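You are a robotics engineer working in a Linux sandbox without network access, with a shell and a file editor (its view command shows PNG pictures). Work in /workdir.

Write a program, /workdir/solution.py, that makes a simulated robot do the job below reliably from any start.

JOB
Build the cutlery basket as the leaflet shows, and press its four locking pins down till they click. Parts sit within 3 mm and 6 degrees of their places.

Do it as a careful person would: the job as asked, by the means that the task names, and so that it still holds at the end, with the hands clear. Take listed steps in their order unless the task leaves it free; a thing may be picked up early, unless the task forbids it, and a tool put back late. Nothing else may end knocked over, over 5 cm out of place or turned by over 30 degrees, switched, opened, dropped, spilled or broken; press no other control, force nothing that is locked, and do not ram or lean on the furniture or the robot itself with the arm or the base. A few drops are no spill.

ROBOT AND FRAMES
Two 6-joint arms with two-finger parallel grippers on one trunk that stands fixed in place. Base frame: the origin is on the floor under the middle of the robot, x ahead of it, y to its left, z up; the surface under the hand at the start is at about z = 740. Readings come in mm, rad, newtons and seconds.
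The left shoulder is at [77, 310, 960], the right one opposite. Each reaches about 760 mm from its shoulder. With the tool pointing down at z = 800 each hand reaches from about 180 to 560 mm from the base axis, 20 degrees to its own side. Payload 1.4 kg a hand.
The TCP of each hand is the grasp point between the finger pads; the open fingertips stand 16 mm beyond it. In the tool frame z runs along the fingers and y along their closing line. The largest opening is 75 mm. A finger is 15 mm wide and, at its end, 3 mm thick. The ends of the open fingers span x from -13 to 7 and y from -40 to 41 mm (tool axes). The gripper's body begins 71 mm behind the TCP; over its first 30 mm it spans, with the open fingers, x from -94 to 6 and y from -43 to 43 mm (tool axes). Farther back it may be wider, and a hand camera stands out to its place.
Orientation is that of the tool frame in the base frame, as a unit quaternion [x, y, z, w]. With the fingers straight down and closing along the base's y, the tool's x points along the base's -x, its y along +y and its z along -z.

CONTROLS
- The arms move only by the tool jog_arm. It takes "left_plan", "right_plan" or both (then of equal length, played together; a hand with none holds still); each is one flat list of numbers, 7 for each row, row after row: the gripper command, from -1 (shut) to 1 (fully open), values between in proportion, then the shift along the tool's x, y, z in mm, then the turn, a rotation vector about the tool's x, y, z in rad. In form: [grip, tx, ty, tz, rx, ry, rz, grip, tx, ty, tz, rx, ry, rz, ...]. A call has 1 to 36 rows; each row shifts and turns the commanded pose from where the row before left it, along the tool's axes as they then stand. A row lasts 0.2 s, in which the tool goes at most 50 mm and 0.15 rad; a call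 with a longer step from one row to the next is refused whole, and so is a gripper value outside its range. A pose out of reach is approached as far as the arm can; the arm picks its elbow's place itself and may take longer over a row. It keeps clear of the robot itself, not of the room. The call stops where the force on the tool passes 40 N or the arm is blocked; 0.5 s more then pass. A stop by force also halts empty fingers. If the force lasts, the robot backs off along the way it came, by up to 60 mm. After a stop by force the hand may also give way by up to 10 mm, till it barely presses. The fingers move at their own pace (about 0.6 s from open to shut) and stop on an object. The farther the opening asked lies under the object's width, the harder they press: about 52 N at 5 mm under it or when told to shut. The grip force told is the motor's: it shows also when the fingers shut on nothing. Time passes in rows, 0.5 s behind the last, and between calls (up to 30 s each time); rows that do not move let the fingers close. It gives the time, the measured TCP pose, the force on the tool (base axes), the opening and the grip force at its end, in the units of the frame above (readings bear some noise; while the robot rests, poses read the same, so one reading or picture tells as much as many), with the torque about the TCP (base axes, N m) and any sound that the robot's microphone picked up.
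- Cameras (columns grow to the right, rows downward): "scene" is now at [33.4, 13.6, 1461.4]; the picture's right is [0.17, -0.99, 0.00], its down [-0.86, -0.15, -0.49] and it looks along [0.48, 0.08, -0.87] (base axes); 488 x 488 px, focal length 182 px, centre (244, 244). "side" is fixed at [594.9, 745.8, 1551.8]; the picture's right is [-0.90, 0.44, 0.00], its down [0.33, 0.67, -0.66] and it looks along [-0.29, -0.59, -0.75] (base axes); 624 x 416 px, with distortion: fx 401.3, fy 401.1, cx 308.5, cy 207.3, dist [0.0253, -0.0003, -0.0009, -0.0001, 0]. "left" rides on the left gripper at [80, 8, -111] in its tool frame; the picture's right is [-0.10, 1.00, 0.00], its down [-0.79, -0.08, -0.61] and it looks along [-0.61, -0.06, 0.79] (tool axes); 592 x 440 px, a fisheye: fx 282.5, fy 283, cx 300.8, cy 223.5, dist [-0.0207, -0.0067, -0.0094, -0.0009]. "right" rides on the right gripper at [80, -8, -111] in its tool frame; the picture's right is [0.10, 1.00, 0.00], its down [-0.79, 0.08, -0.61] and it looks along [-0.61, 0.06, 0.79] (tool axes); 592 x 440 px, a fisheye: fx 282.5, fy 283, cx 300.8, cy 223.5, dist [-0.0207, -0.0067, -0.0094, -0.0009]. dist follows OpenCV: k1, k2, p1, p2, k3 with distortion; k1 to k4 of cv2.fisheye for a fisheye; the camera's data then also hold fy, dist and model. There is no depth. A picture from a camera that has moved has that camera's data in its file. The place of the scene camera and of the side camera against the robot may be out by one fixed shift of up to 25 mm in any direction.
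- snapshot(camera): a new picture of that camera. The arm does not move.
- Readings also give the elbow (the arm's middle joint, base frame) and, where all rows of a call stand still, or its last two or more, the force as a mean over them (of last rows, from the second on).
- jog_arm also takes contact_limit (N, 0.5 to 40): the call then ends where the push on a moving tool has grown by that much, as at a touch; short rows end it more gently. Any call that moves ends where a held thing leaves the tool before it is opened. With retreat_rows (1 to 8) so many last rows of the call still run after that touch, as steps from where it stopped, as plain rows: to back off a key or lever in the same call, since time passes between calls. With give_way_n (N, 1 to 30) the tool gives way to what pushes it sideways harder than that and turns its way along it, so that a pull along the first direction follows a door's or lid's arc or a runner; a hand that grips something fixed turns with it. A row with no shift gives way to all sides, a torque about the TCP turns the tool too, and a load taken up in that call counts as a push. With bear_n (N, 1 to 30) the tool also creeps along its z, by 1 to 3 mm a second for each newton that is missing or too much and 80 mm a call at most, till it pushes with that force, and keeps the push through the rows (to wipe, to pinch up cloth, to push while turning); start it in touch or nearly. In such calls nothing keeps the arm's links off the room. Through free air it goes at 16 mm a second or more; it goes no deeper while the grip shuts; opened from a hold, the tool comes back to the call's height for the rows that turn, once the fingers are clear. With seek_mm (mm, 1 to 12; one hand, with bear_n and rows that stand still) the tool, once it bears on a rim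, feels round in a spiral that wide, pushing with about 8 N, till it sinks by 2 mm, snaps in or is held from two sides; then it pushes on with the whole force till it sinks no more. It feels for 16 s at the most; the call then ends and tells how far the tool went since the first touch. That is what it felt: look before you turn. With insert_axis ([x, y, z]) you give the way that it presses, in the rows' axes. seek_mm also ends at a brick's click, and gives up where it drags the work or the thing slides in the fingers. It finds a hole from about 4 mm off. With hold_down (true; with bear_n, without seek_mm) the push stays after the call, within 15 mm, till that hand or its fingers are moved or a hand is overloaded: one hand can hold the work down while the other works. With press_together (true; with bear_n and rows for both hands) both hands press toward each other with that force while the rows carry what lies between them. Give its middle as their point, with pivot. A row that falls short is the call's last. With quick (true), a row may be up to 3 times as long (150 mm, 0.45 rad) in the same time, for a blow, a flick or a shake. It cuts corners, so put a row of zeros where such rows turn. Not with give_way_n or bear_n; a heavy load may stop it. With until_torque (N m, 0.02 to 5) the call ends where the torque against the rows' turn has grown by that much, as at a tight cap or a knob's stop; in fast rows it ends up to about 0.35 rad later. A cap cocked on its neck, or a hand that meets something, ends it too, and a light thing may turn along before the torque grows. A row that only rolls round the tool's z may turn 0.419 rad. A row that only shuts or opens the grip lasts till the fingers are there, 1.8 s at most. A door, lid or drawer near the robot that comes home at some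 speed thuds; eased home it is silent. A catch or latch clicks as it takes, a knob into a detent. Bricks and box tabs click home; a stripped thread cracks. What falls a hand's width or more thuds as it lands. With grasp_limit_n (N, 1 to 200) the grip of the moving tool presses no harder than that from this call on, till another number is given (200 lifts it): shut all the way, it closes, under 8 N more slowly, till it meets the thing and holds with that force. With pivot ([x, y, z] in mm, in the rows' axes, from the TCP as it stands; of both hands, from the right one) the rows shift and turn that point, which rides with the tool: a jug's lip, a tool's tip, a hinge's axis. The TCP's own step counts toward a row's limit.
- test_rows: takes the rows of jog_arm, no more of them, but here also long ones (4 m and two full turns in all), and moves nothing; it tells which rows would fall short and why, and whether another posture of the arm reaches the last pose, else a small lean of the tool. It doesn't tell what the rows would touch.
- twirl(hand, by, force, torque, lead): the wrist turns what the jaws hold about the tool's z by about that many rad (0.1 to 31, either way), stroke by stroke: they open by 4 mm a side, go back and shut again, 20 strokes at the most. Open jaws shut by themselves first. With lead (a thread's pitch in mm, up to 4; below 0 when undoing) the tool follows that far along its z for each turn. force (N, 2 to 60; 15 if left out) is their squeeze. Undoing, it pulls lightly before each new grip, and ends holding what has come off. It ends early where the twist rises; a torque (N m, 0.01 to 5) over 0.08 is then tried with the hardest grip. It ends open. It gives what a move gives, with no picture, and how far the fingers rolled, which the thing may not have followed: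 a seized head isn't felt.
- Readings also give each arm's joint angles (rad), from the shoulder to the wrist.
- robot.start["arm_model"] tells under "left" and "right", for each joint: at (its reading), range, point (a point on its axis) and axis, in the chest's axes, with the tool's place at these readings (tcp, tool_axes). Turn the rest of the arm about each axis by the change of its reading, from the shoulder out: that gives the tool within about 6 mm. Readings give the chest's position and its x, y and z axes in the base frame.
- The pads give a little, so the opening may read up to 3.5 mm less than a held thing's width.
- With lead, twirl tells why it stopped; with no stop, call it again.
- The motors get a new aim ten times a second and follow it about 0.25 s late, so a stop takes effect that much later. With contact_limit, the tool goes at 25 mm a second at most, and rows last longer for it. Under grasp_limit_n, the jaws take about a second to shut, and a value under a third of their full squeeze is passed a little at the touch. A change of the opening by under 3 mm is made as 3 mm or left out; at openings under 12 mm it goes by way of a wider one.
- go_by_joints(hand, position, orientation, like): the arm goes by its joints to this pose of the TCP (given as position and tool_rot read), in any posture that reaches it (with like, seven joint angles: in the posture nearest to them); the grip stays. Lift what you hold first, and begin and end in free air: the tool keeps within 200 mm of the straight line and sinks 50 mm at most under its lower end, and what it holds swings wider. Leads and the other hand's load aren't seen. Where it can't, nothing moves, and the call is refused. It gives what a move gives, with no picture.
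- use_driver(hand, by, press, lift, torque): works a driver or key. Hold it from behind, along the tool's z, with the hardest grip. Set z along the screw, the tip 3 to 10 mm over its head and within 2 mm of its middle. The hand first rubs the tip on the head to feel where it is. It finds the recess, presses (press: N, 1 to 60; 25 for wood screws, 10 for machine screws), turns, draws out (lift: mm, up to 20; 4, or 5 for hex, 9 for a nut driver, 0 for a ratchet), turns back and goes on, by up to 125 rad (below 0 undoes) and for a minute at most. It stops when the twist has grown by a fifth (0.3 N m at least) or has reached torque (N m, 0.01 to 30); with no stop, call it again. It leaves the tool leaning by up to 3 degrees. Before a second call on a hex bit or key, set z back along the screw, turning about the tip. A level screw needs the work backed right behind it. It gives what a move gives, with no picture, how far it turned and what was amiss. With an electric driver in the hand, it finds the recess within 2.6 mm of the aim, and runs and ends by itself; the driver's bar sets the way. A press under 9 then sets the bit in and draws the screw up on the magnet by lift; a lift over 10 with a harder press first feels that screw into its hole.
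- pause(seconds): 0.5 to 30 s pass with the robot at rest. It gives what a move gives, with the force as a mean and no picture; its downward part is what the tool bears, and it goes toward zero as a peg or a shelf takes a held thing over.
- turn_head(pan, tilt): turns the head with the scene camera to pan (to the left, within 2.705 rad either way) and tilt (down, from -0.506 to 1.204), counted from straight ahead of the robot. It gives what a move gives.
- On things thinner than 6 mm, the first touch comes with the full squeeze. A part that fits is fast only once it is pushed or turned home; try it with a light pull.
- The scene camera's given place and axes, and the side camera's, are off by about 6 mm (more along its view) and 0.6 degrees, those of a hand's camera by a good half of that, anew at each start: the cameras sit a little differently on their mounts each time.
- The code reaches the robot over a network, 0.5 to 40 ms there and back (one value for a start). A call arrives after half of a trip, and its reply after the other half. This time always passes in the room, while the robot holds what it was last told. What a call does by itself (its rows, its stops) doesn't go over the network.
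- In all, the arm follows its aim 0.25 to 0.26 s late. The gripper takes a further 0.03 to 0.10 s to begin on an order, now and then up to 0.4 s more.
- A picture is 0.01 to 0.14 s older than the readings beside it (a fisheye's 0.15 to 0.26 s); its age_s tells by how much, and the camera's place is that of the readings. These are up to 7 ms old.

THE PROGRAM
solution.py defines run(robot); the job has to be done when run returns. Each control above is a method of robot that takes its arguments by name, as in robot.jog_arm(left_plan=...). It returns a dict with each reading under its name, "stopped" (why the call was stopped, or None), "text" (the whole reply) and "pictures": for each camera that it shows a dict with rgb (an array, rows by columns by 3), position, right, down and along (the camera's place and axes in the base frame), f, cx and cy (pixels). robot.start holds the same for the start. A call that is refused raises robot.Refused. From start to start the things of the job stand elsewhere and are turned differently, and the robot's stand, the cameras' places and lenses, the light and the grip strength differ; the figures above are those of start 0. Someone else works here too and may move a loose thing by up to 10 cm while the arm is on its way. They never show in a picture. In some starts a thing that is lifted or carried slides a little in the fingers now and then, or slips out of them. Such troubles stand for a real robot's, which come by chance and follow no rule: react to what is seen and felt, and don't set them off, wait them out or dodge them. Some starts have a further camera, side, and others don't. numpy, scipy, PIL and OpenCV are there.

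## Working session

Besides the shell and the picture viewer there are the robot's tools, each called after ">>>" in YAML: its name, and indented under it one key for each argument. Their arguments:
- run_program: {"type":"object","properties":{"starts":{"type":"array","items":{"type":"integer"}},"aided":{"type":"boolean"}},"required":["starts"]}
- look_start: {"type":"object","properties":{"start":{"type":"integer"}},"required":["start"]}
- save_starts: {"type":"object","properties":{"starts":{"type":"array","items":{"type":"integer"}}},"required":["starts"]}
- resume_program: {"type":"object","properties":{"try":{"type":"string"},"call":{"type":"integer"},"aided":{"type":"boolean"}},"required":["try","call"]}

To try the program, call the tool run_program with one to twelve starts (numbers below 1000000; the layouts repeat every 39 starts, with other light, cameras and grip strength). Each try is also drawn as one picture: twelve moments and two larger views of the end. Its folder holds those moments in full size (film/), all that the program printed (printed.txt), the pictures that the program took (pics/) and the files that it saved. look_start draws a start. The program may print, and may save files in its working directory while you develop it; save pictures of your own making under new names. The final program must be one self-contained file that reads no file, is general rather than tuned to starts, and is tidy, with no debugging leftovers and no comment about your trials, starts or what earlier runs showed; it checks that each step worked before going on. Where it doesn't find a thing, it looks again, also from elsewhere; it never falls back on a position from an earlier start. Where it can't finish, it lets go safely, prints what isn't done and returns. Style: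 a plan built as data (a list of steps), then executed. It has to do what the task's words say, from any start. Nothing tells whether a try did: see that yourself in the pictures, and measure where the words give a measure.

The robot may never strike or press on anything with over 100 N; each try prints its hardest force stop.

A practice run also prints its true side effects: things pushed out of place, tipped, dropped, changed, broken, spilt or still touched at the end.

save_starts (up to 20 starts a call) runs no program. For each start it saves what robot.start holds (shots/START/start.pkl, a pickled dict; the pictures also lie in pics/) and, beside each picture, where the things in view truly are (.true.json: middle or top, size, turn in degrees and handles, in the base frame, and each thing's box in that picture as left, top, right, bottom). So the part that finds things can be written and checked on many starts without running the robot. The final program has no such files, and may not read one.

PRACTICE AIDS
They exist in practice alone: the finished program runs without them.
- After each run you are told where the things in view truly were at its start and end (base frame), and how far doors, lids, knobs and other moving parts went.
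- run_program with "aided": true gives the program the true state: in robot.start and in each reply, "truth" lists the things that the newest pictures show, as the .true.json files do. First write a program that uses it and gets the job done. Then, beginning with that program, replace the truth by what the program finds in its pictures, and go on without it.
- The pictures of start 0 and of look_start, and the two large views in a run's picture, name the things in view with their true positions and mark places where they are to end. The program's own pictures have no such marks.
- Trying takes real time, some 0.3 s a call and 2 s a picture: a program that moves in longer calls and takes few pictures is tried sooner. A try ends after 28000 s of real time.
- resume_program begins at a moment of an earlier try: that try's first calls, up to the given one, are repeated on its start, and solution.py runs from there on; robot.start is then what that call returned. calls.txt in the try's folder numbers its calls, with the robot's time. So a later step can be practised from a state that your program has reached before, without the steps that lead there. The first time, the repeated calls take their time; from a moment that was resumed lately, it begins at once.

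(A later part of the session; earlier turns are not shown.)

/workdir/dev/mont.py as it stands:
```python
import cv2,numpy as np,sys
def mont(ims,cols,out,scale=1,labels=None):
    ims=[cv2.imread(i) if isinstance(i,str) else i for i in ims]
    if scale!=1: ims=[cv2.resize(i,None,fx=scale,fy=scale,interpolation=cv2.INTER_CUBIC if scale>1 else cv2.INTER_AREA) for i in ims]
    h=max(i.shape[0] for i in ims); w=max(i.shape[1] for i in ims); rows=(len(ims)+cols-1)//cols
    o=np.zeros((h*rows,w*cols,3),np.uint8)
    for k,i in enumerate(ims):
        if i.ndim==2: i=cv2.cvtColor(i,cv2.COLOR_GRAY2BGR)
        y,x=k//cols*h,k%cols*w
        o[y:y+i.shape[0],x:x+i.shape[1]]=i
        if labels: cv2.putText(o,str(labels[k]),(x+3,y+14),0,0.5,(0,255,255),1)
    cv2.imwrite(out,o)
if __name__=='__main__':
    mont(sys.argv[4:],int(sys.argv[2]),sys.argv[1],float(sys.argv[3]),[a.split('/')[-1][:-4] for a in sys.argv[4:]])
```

```bash
cd /workdir/runs; cat ../dev/seg.sh; grep -n "TAKE\|FIT\|PRESS\|PRINT\|TEXT\|TRUEMOVE\|SEEK\|FOUND\|POSTS" 022_start9/log.txt | cut -c1-230 | tail -45
```

```text
#!/bin/bash
# seg.sh dir t0 t1 [filter]
awk -F'[][|]' -v a=$2 -v b=$3 '$2>=a && $2<=b' /workdir/runs/$1/log.txt | grep -v "${4:- grip }" | sed -E 's/ sd \[[^]]*\]//; s/ (ba|ra|lo|sh|le|raT|diT|po|pi):[0-9]+\/[0-9.]+!?(\([0-9.]+\))?//g; s/\|[0-9]+\]/]/; s/ +/ /g; s/\[ /[/g; s/ \]/]/g' | cut -c1-150
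302:[727|356] TAKE post right cost 2.7 at [ 513.  -317.3  785.7] tool z [0.49, -0.14, -0.86] phi -30 grip [-3.6  0.  10.2] 42 q [-0.   0.6  1.8  0.2  1.7  0.3]
308:[748|364] FIT post seat [ 549.6 -144.2  833.7] basket
323:[770|380] TAKE post right cost 2.8 at [ 464.3 -318.2  785.9] tool z [0.13, 0.22, -0.97] phi -15 grip [-3.4  0.  11.2] 42 q [-0.1  0.7  1.7  0.7  1.3 -1. ]
331:[788|389] FIT post seat [370.2 110.2 834.4] basket
359:[832|421] TAKE post right cost 55.7 at [ 741.2 -230.4  766.8] tool z [0.7, 0.22, -0.68] phi 85 grip [11.7  0.  20. ] 42 q [0.  1.4 0.6 0.4 1.3 0.1]
367:[867|431] FIT post seat [ 427.6 -282.9  766.2] rail tray
380:[892|446] TAKE post right cost 5.5 at [ 430.8 -286.9  766. ] tool z [0.79, 0.02, -0.61] phi 15 grip [ 0.2  0.  28.4] 42 q [ 0.   0.4  2.7 -0.9  1.5  0. ]
388:[910|455] FIT post seat [ 367.8 -141.9  833.7] basket
404:[937|473] TAKE rail right cost 4.6 at [ 538.6 -345.   743.9] tool z [0.26, -0.0, -0.97] phi -15 grip [-6.2 97.2 18.5] 32 q [0.1 1.  1.3 0.7 1.6 0.1]
412:[958|482] FIT rail seat [460.5 -16.8 857.1] basket
432:[991|504] TAKE pin right cost 4.6 at [ 564.6 -372.7  749.2] tool z [0.87, 0.01, -0.5] phi -60 grip [-6.7  0.  90.4] 40 q [-0.2  0.6  2.1 -0.5  1.3 -0. ]
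442:[1012|515] FIT pin seat [552.9 108.9 798.9] basket
470:[1055|547]   TEXT stops so far: 1
471:[1055|547]   TEXT stopped in row 7 (right hand): the arm was blocked; the commanded pose is now the measured one
472:[1055|547] PRINT Setback: the right arm was stopped in row 7 (right hand): the arm was blocked; the commanded pose is now the measured one
474:[1059|551] FIT pin seat [552.9 106.3 798.6] basket
475:[1067|554]   TRUEMOVE cutlery basket [454. -14. 775.] [450. -17. 775.]
477:[1067|554] PRINT Setback: the basket isn't where it was
479:[1070|557] SEEK basket [460.8 -18.8 740.9]
483:[1088|562] FOUND basket [453.4 -22.5 738.8]
484:[1088|562] FIT pin seat [545.2 102.8 796.6] basket
512:[1135|594]   TEXT stops so far: 2
513:[1135|594]   TEXT stopped in row 7 (right hand): the arm was blocked; the commanded pose is now the measured one
514:[1135|594] PRINT Setback: the right arm was stopped in row 7 (right hand): the arm was blocked; the commanded pose is now the measured one
516:[1140|598] FIT pin seat [ 564.4 -372.8  748.3] rail tray
517:[1150|600]   TEXT heard: thud
518:[1150|601]   TRUEMOVE cutlery basket [450. -17. 775.] [462. -66. 775.]
519:[1150|601]   TRUEMOVE rail tray [ 535. -340.  762.] [ 531. -363.  762.]
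521:[1150|601] PRINT Setback: the rail tray isn't where it was
523:[1153|604] SEEK rail tray [ 539.3 -345.8  739.6]
527:[1161|608] FOUND rail tray [ 535.1 -367.5  737.4]
528:[1161|608] FIT pin seat [ 561.2 -393.7  746.1] rail tray
549:[1200|632] TAKE pin right cost 4.1 at [ 566.  -393.5  749.1] tool z [0.78, -0.15, -0.61] phi -50 grip [-6.5  0.  91.6] 40 q [-0.2  0.5  2.  -0.3  1.5  0.1]
557:[1223|642] FIT pin seat [547.  103.1 796.9] basket
558:[1223|642] PRINT Setback: the right arm can't reach the seat of the pin
560:[1226|645] FIT pin seat [ 565.8 -394.1  747.7] rail tray
579:[1259|667] TAKE pin right cost 4.2 at [ 515.3 -395.6  747. ] tool z [0.73, -0.14, -0.66] phi -50 grip [-6.5  0.  91.6] 40 q [-0.2  0.4  2.1 -0.2  1.5  0.1]
580:[1270|670]   TRUEMOVE cutlery basket [462. -66. 775.] [463. -63. 775.]
586:[1280|675] FIT pin seat [547.  103.1 796.9] basket
588:[1285|677] PRINT Setback: the basket isn't where it was
590:[1287|680] SEEK basket [455.8 -22.6 739. ]
595:[1305|685] PRINT Setback: the basket is lost
596:[1305|685] PRINT Not done: fit pin 1 of 4; fit pin 2 of 4; fit pin 3 of 4; fit pin 4 of 4; press pin 1 of 4 till it clicks; press pin 2 of 4 till it clicks; press pin 3 of 4 till it clicks; press pin 4 of 4 till it clicks; che
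597:[1347|713]   TEXT heard: thud, thud
599:[1357|716] PRINT 1357.3 254 2342
```

View /workdir/runs/022_start9/film.png

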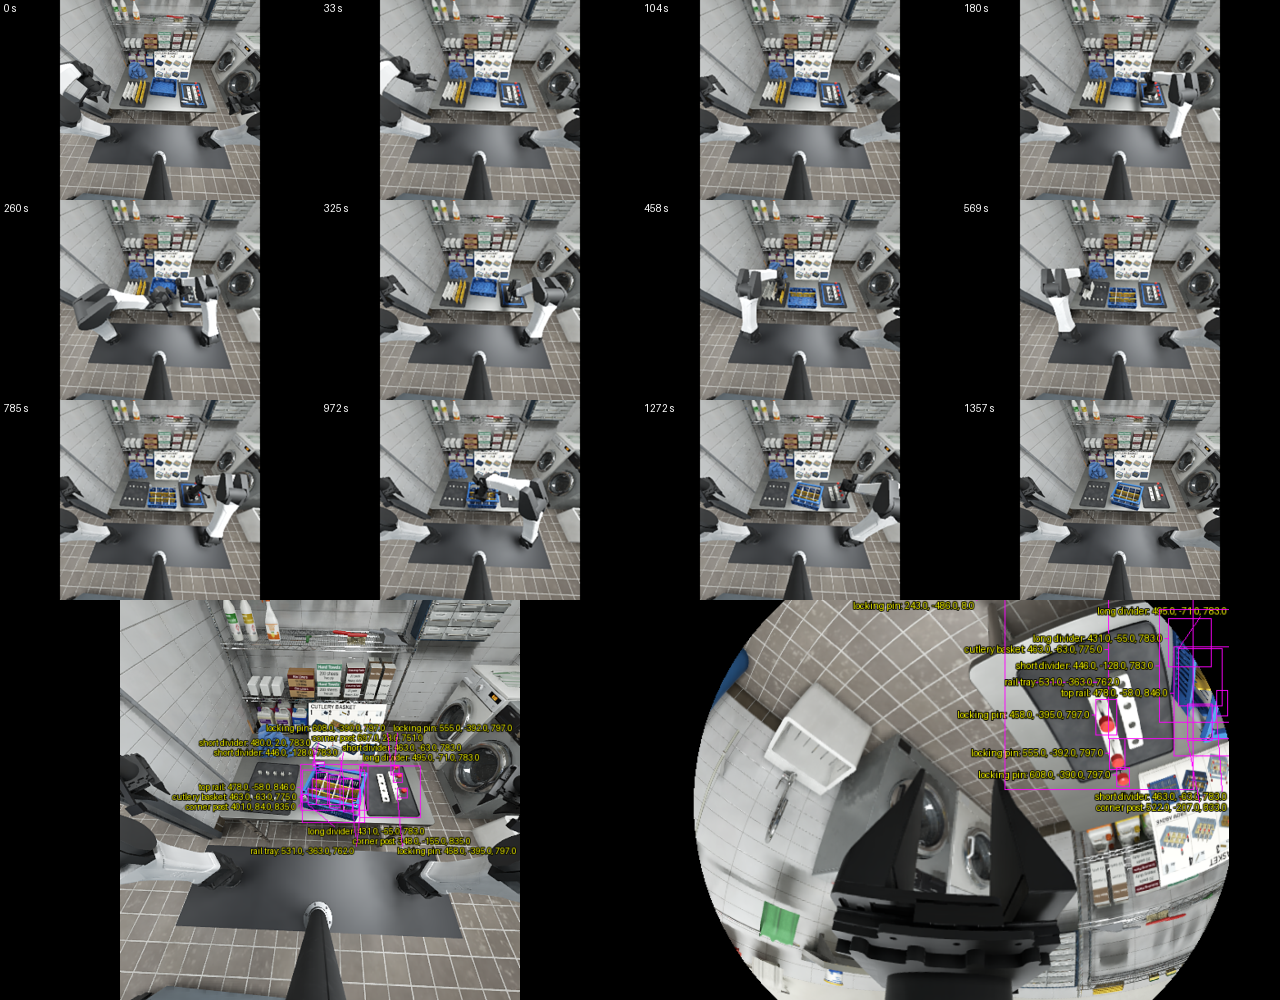

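```bash
cd /workdir/runs; ../dev/seg.sh 022_start9 1010 1150; grep -h "arm was blocked" 02[02]*/log.txt | grep PRINT | wc -l
```

```text
[1012] FIT pin seat [552.9 108.9 798.9] basket
[1017] v190 r pi*:69/0.69 rel [2.4 -0.2 114.9] in [73.8 -0.2 52.1] t-e [-3.3 -1.2 0.2] tilt 1
[1021] v191 l pi*:51/0.85(1.4) rel [0. 2. 115.7] in [74.5 -0.3 50.8] t-e [-1.6 1.5 -0.6] tilt 1
[1024] run 0 [3.4 0.8 -0.8] 
[1024] v192 r pi*:69/0.60 rel [0.3 2.9 96.] in [74.6 -0.2 50.8] t-e [-2.7 -0.2 -0.8] tilt 0
[1024] v193 l pi*:51/0.72(1.4) rel [-0.4 3.6 96.3] in [74.8 -0.3 50.5] t-e [-2. 0.4 -1.1] tilt 0
[1027] run 0 [1.4 0. 1.3] 
[1027] v194 r pi*:69/0.63 rel [0.3 0.4 89.7] in [74.8 -0.2 50.6] t-e [-2.1 0. -1.5] tilt 0
[1027] v195 l pi*:51/0.62 rel [-0.2 0.8 89.9] in [74.9 -0.3 50.4] t-e [-1.7 0.5 -1.6] tilt 0
[1030] run 0 [1.4 0.8 1.1] 
[1030] v196 r pi*:69/0.61 rel [-0.8 0.8 86.] in [75. -0.3 50.3] t-e [-2. 1. -1.8] tilt 0
[1030] v197 l pi*:51/0.73 rel [-1. 1. 86.] in [75.1 -0.3 50.2] t-e [-1.8 1.1 -1.7] tilt 0
[1034] run 0 [-0.6 -1.3 -2.] 
[1034] v198 r pi*:69/0.65 rel [1. -1.6 89.6] in [75.1 -0.2 50.2] t-e [-2.1 0.4 -1.3] tilt 0
[1034] v199 l pi*:51/0.71 rel [0.9 -1.4 89.6] in [75.2 -0.2 50.2] t-e [-2. 0.5 -1.3] tilt 0
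[1037] run 0 [-1.2 -0. 0.1] 
[1037] v200 r pi*:69/0.66 rel [0.2 -2. 87.7] in [75.2 -0.2 50.1] t-e [-1.4 0.2 -1.4] tilt 0
[1037] v201 l pi*:51/0.72 rel [0. -1.8 87.7] in [75.2 -0.2 50.1] t-e [-1.2 0.3 -1.4] tilt 0
[1041] run 9 [0.8 -0.2 1.] 
[1042] push 3 [548.8 103.5 846.3] F [-0.3 -0.1 0.4]
[1042] v202 r pi*:50/0.58 rel [-2.3 2.3 58.1] in [75.4 -0.3 50.] t-e [-2.6 -0.5 -0.8] tilt 1
[1042] v203 l pi*:29/0.58(1.4) rel [-3.4 3.4 58.1] in [75.9 -0.3 49.2] t-e [-1.8 0.4 -0.8] tilt 1
[1044] push 0 [549.6 104.5 848.] F [-0.3 0.3 0.4]
[1047] push 3 [551.3 102.7 842.7] F [1.9 2. -0.1]
[1047] v204 r pi*:46/0.62 rel [-2.2 2.5 52.9] in [76.1 -0.3 49.1] t-e [-2.3 0.7 -0.6] tilt 1
[1047] v205 l pi*:27/0.65 rel [-1.8 2.1 52.9] in [75.9 -0.3 49.4] t-e [-2.4 -0. -0.6] tilt 1
[1049] push 0 [551. 105.4 843.3] F [1.6 1.1 -0.4]
[1052] push 6 [553.1 104.3 825.4] F [-1.1 -1.1 8.3]
[1055] TEXT stops so far: 1
[1055] TEXT stopped in row 7 (right hand): the arm was blocked; the commanded pose is now the measured one
[1055] PRINT Setback: the right arm was stopped in row 7 (right hand): the arm was blocked; the commanded pose is now the measured one
[1059] FIT pin seat [552.9 106.3 798.6] basket
[1067] TRUEMOVE cutlery basket [454. -14. 775.] [450. -17. 775.]
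[1067] v206 r pi*:68/0.60(1.6) rel [-8. 5.4 110.] in [78.9 -0. 42.8] t-e [0.9 2.8 -0.5] tilt 9
[1067] PRINT Setback: the basket isn't where it was
[1070] SEEK basket [460.8 -18.8 740.9]
[1084] v207 l pi*:0/0.00! 
[1088] v208 l pi*:0/0.00! 
[1088] sweep basket 0 True [453. -21.6 738.8] 0.51
[1088] FOUND basket [453.4 -22.5 738.8]
[1088] FIT pin seat [545.2 102.8 796.6] basket
[1100] v209 r pi*:68/0.62 rel [-5.7 5.2 110.] in [78.5 0.2 42.9] t-e [-1.7 -1. -1.8] tilt 6
[1105] v210 l pi*:53/0.56 rel [-4.8 6.5 110.3] in [78.7 0.2 42.8] t-e [-0.4 -0.2 -1.2] tilt 6
[1107] run 0 [2.9 1.3 1.7] 
[1107] v211 r pi*:68/0.63 rel [-0.7 2.4 93.5] in [78.6 0.2 43.2] t-e [-1.5 0.3 -1.3] tilt 7
[1107] v212 l pi*:51/0.45 rel [-0.9 2.8 93.5] in [78.6 0.2 43.1] t-e [-1. 0.7 -1.4] tilt 6
[1110] run 0 [0.2 -0.1 0.2] 
[1110] v213 r pi*:68/0.63 rel [0.2 -0.3 90.2] in [78.6 0.3 43.3] t-e [-0.9 0.6 -2.1] tilt 6
[1110] RECON pin [-2.7 -3.3 4.9]
[1110] v214 l pi*:47/0.75 rel [-3.2 2.4 94.9] in [76.4 -0.2 37.3] t-e [-2. -0.2 -6.4] tilt 6
[1113] run 0 [0.7 0.4 2.] 
[1113] v215 r pi*:69/0.53(1.5) rel [-0. -0.3 86.4] in [75.5 0.5 36.7] t-e [-2.2 -0.1 -7.3] tilt 0
[1113] v216 l pi*:47/0.60(1.1) rel [-0.6 0.4 86.6] in [75.5 0.5 36.5] t-e [-1.5 0.5 -7.5] tilt 0
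[1116] run 0 [1.6 -0.2 0.2] 
[1116] v217 r pi*:69/0.52 rel [-0. 0.7 86.8] in [75.4 0.4 36.4] t-e [-2. -0.2 -7.7] tilt 0
[1116] v218 l pi*:48/0.59 rel [-0.1 0.8 86.9] in [75.4 0.4 36.4] t-e [-1.9 -0.1 -7.7] tilt 0
[1119] run 0 [-0.4 0.4 1.1] 
[1119] v219 r pi*:69/0.53 rel [-0.1 -1.5 87.2] in [75.3 0.3 36.3] t-e [-1.6 -0.2 -8.] tilt 1
[1119] v220 l pi*:48/0.59 rel [-0.3 -1.2 87.2] in [75.3 0.3 36.3] t-e [-1.4 -0. -8.] tilt 1
[1123] run 9 [1.1 -0.1 0.4] 
[1125] push 3 [544. 100.6 847.] F [1.6 0.3 1.3]
[1125] v221 r pi*:51/0.56 rel [-2.4 3.6 60.1] in [75.2 0.3 36.3] t-e [-0.3 0. -6.9] tilt 1
[1125] v222 l pi*:31/0.56 rel [-1.5 2.8 60.] in [75.1 0.3 36.6] t-e [-1.1 -0.8 -6.8] tilt 1
[1126] push 0 [545. 102.1 848.6] F [-0.8 -0.3 0.2]
[1130] push 3 [545.7 100.4 838.3] F [1.5 2.1 2.]
[1130] v223 r pi*:45/0.58 rel [-1.7 2.2 51.6] in [75.1 0.2 36.6] t-e [-1.2 0.5 -6.5] tilt 1
[1130] v224 l pi*:24/0.44! rel [-1.3 2.1 51.6] in [75. 0.2 36.7] t-e [-1.6 0.3 -7.5] tilt 1
[1131] push 0 [545.2 102.3 839.7] F [-0.3 0. 0.4]
[1135] TEXT stops so far: 2
[1135] TEXT stopped in row 7 (right hand): the arm was blocked; the commanded pose is now the measured one
[1135] PRINT Setback: the right arm was stopped in row 7 (right hand): the arm was blocked; the commanded pose is now the measured one
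[1140] FIT pin seat [564.4 -372.8 748.3] rail tray
[1150] TEXT heard: thud
[1150] TRUEMOVE cutlery basket [450. -17. 775.] [462. -66. 775.]
[1150] TRUEMOVE rail tray [535. -340. 762.] [531. -363. 762.]
[1150] v225 r pi*:50/0.57(2.2) rel [-0.2 2.7 64.3] in [75.5 0.4 38.6] t-e [5.5 22.9 -5.1] tilt 6
[1150] PRINT Setback: the rail tray isn't where it was
6
```

```bash
cd /workdir/runs; awk '/FIT pin/{c++} c==1||c==2' 022_start62/log.txt | grep -v " grip " | sed -E 's/ sd \[[^]]*\]//; s/ (ba|ra|lo|sh|le|raT|diT|po|pi):[0-9]+\/[0-9.]+!?(\([0-9.]+\))?//g; s/\|[0-9]+\]/]/; s/ +/ /g' | cut -c1-140 | head -40; for d in 022_*; do echo $d $(awk '/FIT pin/{printf "F"} /PRESS pin/{printf "P"} /snap/{printf "s"}' $d/log.txt); done
```

```text
[851] FIT pin seat [ 562.7 -151.4 798.4] basket
[855] v166 r pi*:68/0.72 rel [ -0.8 -2.5 113.3] in [43.8 0.5 82.2] t-e [-1.2 0.4 -0.6] tilt 0
[861] v167 l pi*:66/0.73(1.6) rel [ -0.5 -3.8 113.6] in [45. 0.4 81.6] t-e [-0.6 1.5 0.1] tilt 0
[863] run 0 [1.4 1. 4. ] 
[863] v168 r pi*:68/0.57 rel [-0.6 -2.3 90.1] in [45.1 0.4 81.4] t-e [-0.7 1.2 -0.4] tilt 0
[863] v169 l pi*:64/0.71 rel [-0.5 -2.8 90.3] in [45.4 0.5 81. ] t-e [-0.2 1.3 -0.6] tilt 0
[866] run 0 [ 1.9 -0.1 1.5] 
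[866] v170 r pi*:68/0.56 rel [-0.6 -2.2 87.3] in [45.4 0.4 81. ] t-e [-0.5 1.3 -0.6] tilt 1
[866] v171 l pi*:64/0.69 rel [-0.4 -2.4 87.6] in [45.4 0.4 80.8] t-e [-0.2 1.4 -0.9] tilt 1
[869] run 0 [-1. -0.1 0.3] 
[869] v172 r pi*:68/0.60 rel [-0.1 0.6 88.4] in [45.4 0.4 80.7] t-e [ 0.2 0.9 -0.6] tilt 1
[869] v173 l pi*:64/0.61 rel [-0.2 0.6 88.4] in [45.3 0.5 80.8] t-e [ 0.2 0.9 -0.6] tilt 1
[872] run 0 [-0.7 -1. -2.5] 
[872] v174 r pi*:68/0.58 rel [-1.4 0.2 89.7] in [45.3 0.5 80.8] t-e [ 0.5 0.8 -0.9] tilt 1
[872] v175 l pi*:64/0.66 rel [-1.4 0.2 89.7] in [45.4 0.5 80.7] t-e [ 0.6 0.8 -0.9] tilt 1
[875] run 0 [-0.5 0. -0.7] 
[875] v176 r pi*:68/0.59 rel [ 0.2 0.5 88.8] in [45.3 0.5 80.7] t-e [ 0.2 1.2 -1.1] tilt 1
[875] v177 l pi*:64/0.68 rel [ 0.2 0.5 88.8] in [45.3 0.5 80.8] t-e [ 0.2 1.2 -1.1] tilt 1
[879] run 9 [1. 0.5 1.5] 
[880] push 3 [ 558.9 -152.2 855.5] F [2.3 0.8 2. ]
[880] v178 r pi*:56/0.53 rel [ 0.6 -3.6 67.8] in [45.3 0.5 80.8] t-e [-0.2 1.5 -1.1] tilt 1
[880] v179 l pi*:51/0.67 rel [ 0.7 -3.6 67.8] in [45.3 0.5 80.8] t-e [-0.2 1.5 -1.1] tilt 1
[882] push 0 [ 559.9 -151.8 856.5] F [ 0.9 0. -1. ]
[885] push 3 [ 558.8 -152.3 842.7] F [3.7 0.3 0.3]
[885] v180 r pi*:48/0.54 rel [ 0.8 -4. 54.3] in [45.5 0.5 80.8] t-e [ 0.3 1.6 -0.5] tilt 1
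[885] v181 l pi*:40/0.72 rel [ 0.9 -4.3 54.1] in [45.8 0.5 80.8] t-e [ 0.3 1.6 -0.4] tilt 1
[887] push 0 [ 559.5 -152.9 842.7] F [ 1.3 1.3 -0.5]
[890] push 6 [ 560.1 -151.2 830.9] F [2.1 0.2 3.8]
[893] push 6 [ 561.6 -152.8 802. ] F [-1.5 0.2 8.1]
[895] push 0 [ 562.8 -152.4 802.8] F [-2.1 -0.6 5.9]
[898] v182 l rel [ 0.1 -0. 15.1] t-e [0.6 1.4 0.6] tilt 0
[898] v183 r rel [-0. -0.1 15.2] t-e [0.6 1.1 0.6] tilt 0
[909] v184 r t-e [-0.6 -0.2 -1.4] tilt 2
[911] run 0 [-0.9 0.8 -1. ] 
[911] v185 r t-e [-0.4 -0.3 -1.6] tilt 2
[916] run 22 [-0.5 -0.3 -0.3] 
[919] FIT pin seat [563. 101.3 798.5] basket
[924] v186 r pi*:74/0.77(1.6) rel [ -0.6 -0.9 112.2] in [75.6 0.9 52.2] t-e [-1.5 0.5 -0.7] tilt 1
[929] v187 l pi*:52/0.85(2.5) rel [ 0.5 -1.4 112.3] in [76.2 0.8 51.1] t-e [-1.2 1.2 -0.8] tilt 1
[932] run 0 [2.9 1.5 1.4] 
022_start43 FFFFPsPsPsPs
022_start44 FFFFFFF
022_start53 FFFFPsPsPsPs
022_start54 FFFFPsPsPsPs
022_start58 FFFFPsPsPsPs
022_start59
022_start60 FFFFPsPsPsPs
022_start61 FFFFPsPsPsPs
022_start62 FFFFPsPsPsPs
022_start73 FFFFPsPsPsPs
022_start76 FFFFPsPsPsPs
022_start9 FFFFFFFF
```

```bash
cd /workdir/runs; grep -n "TAKE\|FIT\|PRESS\|PRINT\|TEXT\|TRUEMOVE\|SEEK\|FOUND\|POSTS\|loose\|sweep" 022_start44/log.txt | cut -c1-200 | awk -F'[][|]' '$2>1000' | head -60; echo; grep -n "TAKE\|FIT\|PRESS\|PRINT\|TEXT\|TRUEMOVE\|SEEK\|FOUND\|POSTS" 022_start59/log.txt | cut -c1-200 | awk -F'[][|]' '$2>500' | head -24
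```

```text
441:[1023|519] TAKE pin right cost 4.4 at [ 361.3 -317.3  748.8] tool z [0.66, 0.41, -0.63] phi -50 grip [-6.5  0.  91.6] 40 q [-0.3  0.   2.6 -0.1  0.9 -0.6]
447:[1043|527] FIT pin seat [469.2 124.5 798.4] basket
480:[1089|565] TAKE pin right cost 1.8 at [ 311.1 -317.4  748.9] tool z [0.15, 0.0, -0.99] phi -10 grip [-4.   0.  95.4] 40 q [-0.1  0.2  2.2  0.7  1.6  0.1]
486:[1109|573] FIT pin seat [248.4 -95.2 798.1] basket
513:[1149|605] TAKE pin right cost 2.9 at [ 260.7 -317.8  749. ] tool z [0.22, -0.21, -0.95] phi -20 grip [-4.9  0.  94.6] 40 q [-0.1 -0.2  2.5  0.6  1.8  0.7]
519:[1170|613] FIT pin seat [221.   84.7 798.7] basket
526:[1182|620] PRINT Setback: the right arm can't reach its goal
528:[1187|624] FIT pin seat [221.6  84.4 798.6] basket
529:[1187|624] PRINT Setback: the right arm can't reach the seat of the pin
531:[1189|627] FIT pin seat [221.6  84.4 798.6] basket
532:[1189|627] PRINT Setback: the right arm can't reach the seat of the pin
534:[1192|630] FIT pin seat [ 260.5 -317.8  748.8] rail tray
550:[1222|649] PRINT Setback: the pin isn't where it was
553:[1226|653] SEEK pin [ 261.4 -318.   748.8]
556:[1232|657]   sweep pin 0 False [ 261.4 -318.1  748.8] 0.07
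562:[1250|667]   loose [(0.69, [279.0, -51.0, 825.0])]
564:[1259|669]   loose []
566:[1263|671]   loose []
567:[1263|671] PRINT Setback: a pin isn't found
570:[1267|675] SEEK pin [ 261.4 -318.1  748.8]
573:[1273|679]   sweep pin 0 False [ 261.4 -318.1  748.8] 0.05
579:[1295|689]   loose [(0.73, [177.0, -341.0, 770.0])]
581:[1305|691]   loose [(0.74, [178.0, -342.0, 771.0])]
582:[1305|691] POSTS [([178.0, -342.0, 771.0], 84), ([249.0, -95.0, 796.0], 0), ([470.0, 124.0, 828.0], 1), ([497.0, -56.0, 802.0], 1)]
583:[1305|691] FOUND pin [ 177.8 -341.7  771. ]
584:[1305|691] TAKE pin right cost 74.7 at [ 177.8 -341.7  771. ] tool z [-0.52, -0.07, -0.85] phi -90 grip [-11.   0.  87.] 30 q [ 0.4  0.6  2.3  0.9  1.4 -1.1]
593:[1335|701] PRINT Setback: the fingers don't get round the pin
596:[1340|706] TAKE pin right cost 71.6 at [ 181.6 -340.5  769. ] tool z [-0.53, -0.13, -0.84] phi 90 grip [13.  0. 63.] 22 q [-0.   0.5  2.4  0.9  1.7  1.6]
604:[1362|715] PRINT Setback: the fingers have missed the pin
605:[1362|715] PRINT Not done: fit pin 4 of 4; press pin 1 of 4 till it clicks; press pin 2 of 4 till it clicks; press pin 3 of 4 till it clicks; press pin 4 of 4 till it clicks; check the basket; tak
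606:[1367|716] PRINT 1366.7 262 2333

228:[521|272] FIT post seat [ 427.5 -163.8  833.7] basket
246:[547|292] TAKE post right cost 3.4 at [ 349.7 -361.3  784.9] tool z [-0.02, -0.5, -0.86] phi -30 grip [-3.6  0.  10.2] 42 q [-0.1  0.3  2.3  0.5  2.1  1.5]
252:[565|299] FIT post seat [426.7  88.3 834.5] basket
270:[596|319] TAKE post right cost 2.5 at [ 299.2 -360.3  785. ] tool z [0.0, -0.0, -1.0] phi 0 grip [-3.  0. 12.] 42 q [-0.2  0.3  2.3  0.5  1.5 -0.7]
276:[613|326] FIT post seat [244.7  88.  834.1] basket
292:[639|344] TAKE post right cost 2.4 at [ 249.  -358.7  785.1] tool z [-0.25, -0.06, -0.97] phi 15 grip [-2.4  0.  12.7] 42 q [-0.2  0.4  2.3  0.7  1.6 -0.4]
300:[658|353] FIT post seat [ 245.3 -164.5  833.6] basket
312:[677|367] PRESS post [ 244.6 -164.   837.1] 3.5
323:[696|380] PRESS post [ 244.5 -164.8  836.1] 2.6
335:[713|394] PRESS post [ 243.9 -165.2  836.5] 3.1
347:[731|408] PRESS post [ 243.8 -165.2  836.8] 3.4
359:[748|422] PRINT Setback: the post doesn't go right down
362:[752|426] PRESS post [ 243.8 -165.3  837. ] 3.7
376:[774|443] PRESS post [ 243.7 -165.4  836.9] 3.6
389:[793|459] PRESS post [ 243.9 -165.4  836.6] 3.3
402:[813|475] PRESS post [ 243.9 -165.3  836.3] 3.1
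415:[833|491] PRINT Setback: the post doesn't go right down
418:[836|495] PRESS post [ 243.5 -165.4  836.7] 3.6
433:[860|514] PRESS post [ 243.5 -165.3  836.4] 3.3
447:[882|532] PRESS post [ 243.3 -165.5  836.8] 3.7
461:[904|550] PRESS post [ 243.3 -165.3  836.3] 3.2
474:[924|566] PRINT Setback: the post doesn't go right down
477:[928|570] PRESS post [ 243.6 -165.4  836.2] 3.1
492:[952|589] PRESS post [ 243.4 -165.4  836.7] 3.7
```

```bash
cd /workdir/runs; ../dev/seg.sh 022_start59 655 715; ../dev/seg.sh 022_start44 1165 1226; grep "ba:" 022_start59/log.txt | sed -n '95,104p' | cut -c1-200
```

```text
[655] run 22 [0.9 0.2 0.1] 
[658] FIT post seat [245.3 -164.5 833.6] basket
[661] v126 r po*:29/0.75(2.1) rel [0.1 -1. 48.7] in [-5.6 0.1 9.3] t-e [0.6 -0.4 -1.1] tilt 0
[664] run 0 [-0.3 0.3 0.9] 
[664] v127 r po*:29/0.75 rel [-1.2 0.2 25.8] in [-5.6 0. 9.3] t-e [1. -0.1 -1.3] tilt 0
[667] run 8 [0.3 0.4 -0.1] 
[668] push 3 [246.1 -164.7 800.2] F [-1. 0.4 1.2]
[668] v128 r po*:29/0.76 rel [0.3 0.8 3.] in [-5.4 0. 8.9] t-e [0.5 -0.5 -1.5] tilt 0
[670] push 3 [245.6 -164.6 800.1] F [-1. -0.1 1.]
[672] push 6 [246.8 -163.7 798.9] F [1.3 -0.3 10.1]
[674] push 0 [244.8 -163.7 799.9] F [1.6 -0.3 6.2]
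[677] v129 r rel [0.2 0.3 3.5] t-e [1. -0.6 -4.] tilt 0
[677] PRESS post [244.6 -164. 837.1] 3.5
[677] stance right [0.0, 0.0, -1.0]
[680] v130 r rel [0.5 0.4 2.7] t-e [0.8 -0.1 -3.2] tilt 0
[684] run 0 [-1.1 -1.2 -0.7] 
[687] run 5 [-0.3 0. -0.9] 
[688] push 9 [244.4 -164.8 869.] F [0.8 0.7 12.1]
[690] push 14 [243.8 -164.4 868.5] F [1.5 1.1 20.4]
[692] push 0 [244.3 -164.9 869.] F [0. 0.9 9.8]
[696] v131 r rel [0.7 0.3 2.6] t-e [0.9 0.2 -3.] tilt 0
[696] PRESS post [244.5 -164.8 836.1] 2.6
[696] stance right [0.0, 0.0, -1.0]
[696] v132 r rel [0.9 0.2 3.] t-e [0.9 0.3 -3.4] tilt 0
[700] run 0 [0.3 -0.5 0.] 
[702] run 5 [0.6 1. -0.3] 
[703] push 9 [243.2 -166.3 868.7] F [1.6 1. 12.1]
[706] push 9 [242.9 -165.8 868.4] F [1.2 0.8 14.7]
[708] push 14 [242.9 -165.9 868.2] F [1.1 0.7 19.3]
[710] push 0 [242.7 -165.7 869.1] F [0.8 0. 10.5]
[713] v133 r rel [0.8 0.1 3.1] t-e [1. 0.4 -3.5] tilt 0
[713] PRESS post [243.9 -165.2 836.5] 3.1
[713] stance right [0.0, 0.0, -1.0]
[713] v134 r rel [0.8 0.1 3.5] t-e [1. 0.6 -3.9] tilt 0
[1166] run 22 [0.2 -1.3 0.2] 
[1170] FIT pin seat [221. 84.7 798.7] basket
[1174] v229 r pi*:65/0.53(1.4) rel [-1.7 -1.8 117.8] in [29.2 -0.7 89.2] t-e [0.4 0.2 -0.8] tilt 1
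[1179] v230 l pi*:51/0.89 rel [-0. -1.1 119.1] in [27.5 -0.6 89.3] t-e [0.1 0.6 -1.1] tilt 1
[1182] run 0 [0.8 0.2 -0.4] 
[1182] v231 r pi*:56/0.69 
[1182] RECON pin [-6.6 -0.9 -10.5]
[1182] v232 l pi*:63/0.52 
[1182] PRINT Setback: the right arm can't reach its goal
[1187] FIT pin seat [221.6 84.4 798.6] basket
[1187] PRINT Setback: the right arm can't reach the seat of the pin
[1189] FIT pin seat [221.6 84.4 798.6] basket
[1189] PRINT Setback: the right arm can't reach the seat of the pin
[1192] FIT pin seat [260.5 -317.8 748.8] rail tray
[1200] v233 r pi*:63/0.50! rel [-3.6 -1.9 67.3] in [-4. 3.8 103.9] t-e [-12.8 -2.4 12.] tilt 25
[1203] run 0 [1.4 -1.2 2.4] 
[1203] v234 r pi*:63/0.54(2.6) rel [-9.8 -8.8 46.6] in [5.5 2.3 103.9] t-e [-5.8 -1.6 10.5] tilt 25
[1206] run 0 [1.1 -0.2 0.7] 
[1206] v235 r pi*:63/0.56(1.1) rel [-3.5 -2. 43.1] in [5.9 2.1 103.] t-e [-6.3 -1.4 9.1] tilt 21
[1208] run 0 [0.2 0.1 0.1] 
[1208] v236 r pi*:63/0.58 rel [-2.5 -1. 42.2] in [6. 2.1 102.2] t-e [-5. -1.4 8.] tilt 22
[1212] run 8 [-0.3 0.3 -0.5] 
[1213] push 3 [263.2 -318.3 774.3] F [-0.2 0.1 -0.1]
[1213] v237 r pi*:54/0.62 rel [0.1 0.5 26.1] in [6.2 2. 101.7] t-e [-4.9 -1.3 8.3] tilt 21
[1214] push 3 [262.5 -318.3 773.6] F [0.6 -0.7 0.5]
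[1218] push 6 [248.6 -316.8 742.8] F [-1.3 0.6 0.8]
[1219] push 0 [248.1 -316.8 743.] F [-0.1 0. -0.8]
[1222] v238 r rel [-0. -0. -0.] t-e [-82.5 27.2 -45.6] tilt 84
[1222] PRINT Setback: the pin isn't where it was
[1226] SEEK pin [261.4 -318. 748.8]
[645|346]   v123 r ba:184/0.81(1.5) po:78/0.72 t-e [-0.4 -1.1 -1.3] tilt 0
[648|348]   v124 r ba:139/0.82 po:75/0.76 t-e [-0.3 -1.  -1.4] tilt 0
[650|350]   v125 r ba:131/0.86 po:74/0.78 t-e [-0.3 -1.  -1.5] tilt 0
[661|355]   v126 r ba:207/0.84(1.4) lo:35/0.24! po*:29/0.75(2.1) rel [ 0.1 -1.  48.7] sd [0.5 0.4 1.1] in [-5.6  0.1  9.3] t-e [ 0.6 -0.4 -1.1] tilt 0
[664|357]   v127 r ba:198/0.80(1.6) lo:31/0.37! po*:29/0.75 rel [-1.2  0.2 25.8] sd [0.3 0.3 0.8] in [-5.6  0.   9.3] t-e [ 1.  -0.1 -1.3] tilt 0
[668|360]   v128 r ba:198/0.78 po*:29/0.76 rel [0.3 0.8 3. ] sd [0.4 0.3 0.8] in [-5.4  0.   8.9] t-e [ 0.5 -0.5 -1.5] tilt 0
[677|367]   v129 r ba:219/0.79(1.6) lo:29/0.35! po:75/0.80(1.7) rel [0.2 0.3 3.5] sd [0.3 0.3 0.9]  t-e [ 1.  -0.6 -4. ] tilt 0
[680|369]   v130 r ba:238/0.78 po:72/0.88(1.0) rel [0.5 0.4 2.7] sd [0.4 0.3 0.8]  t-e [ 0.8 -0.1 -3.2] tilt 0
[696|380]   v131 r ba:225/0.78(1.8) po:72/0.85(2.7) rel [0.7 0.3 2.6] sd [0.4 0.3 1. ]  t-e [ 0.9  0.2 -3. ] tilt 0
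[696|381]   v132 r ba:231/0.77 po:72/0.86 rel [0.9 0.2 3. ] sd [0.4 0.3 0.9]  t-e [ 0.9  0.3 -3.4] tilt 0
```

```bash
cd /workdir/dev; python3 mont.py /tmp/m.png 3 1 $(for n in 229 230 231 232 233 236; do echo ../runs/022_start44/v$n.jpg; done); cd ../runs; grep -h "PRESS" 022*/log.txt 020*/log.txt | awk '{print $3}' | sort | uniq -c; grep -c "PRESS [^p]\|PRESS post" 022*/log.txt 020*/log.txt | grep -v ":0"
```

```text
     76 pin
     30 post
022_start59/log.txt:28
020_start21/log.txt:1
020_start29/log.txt:1
```

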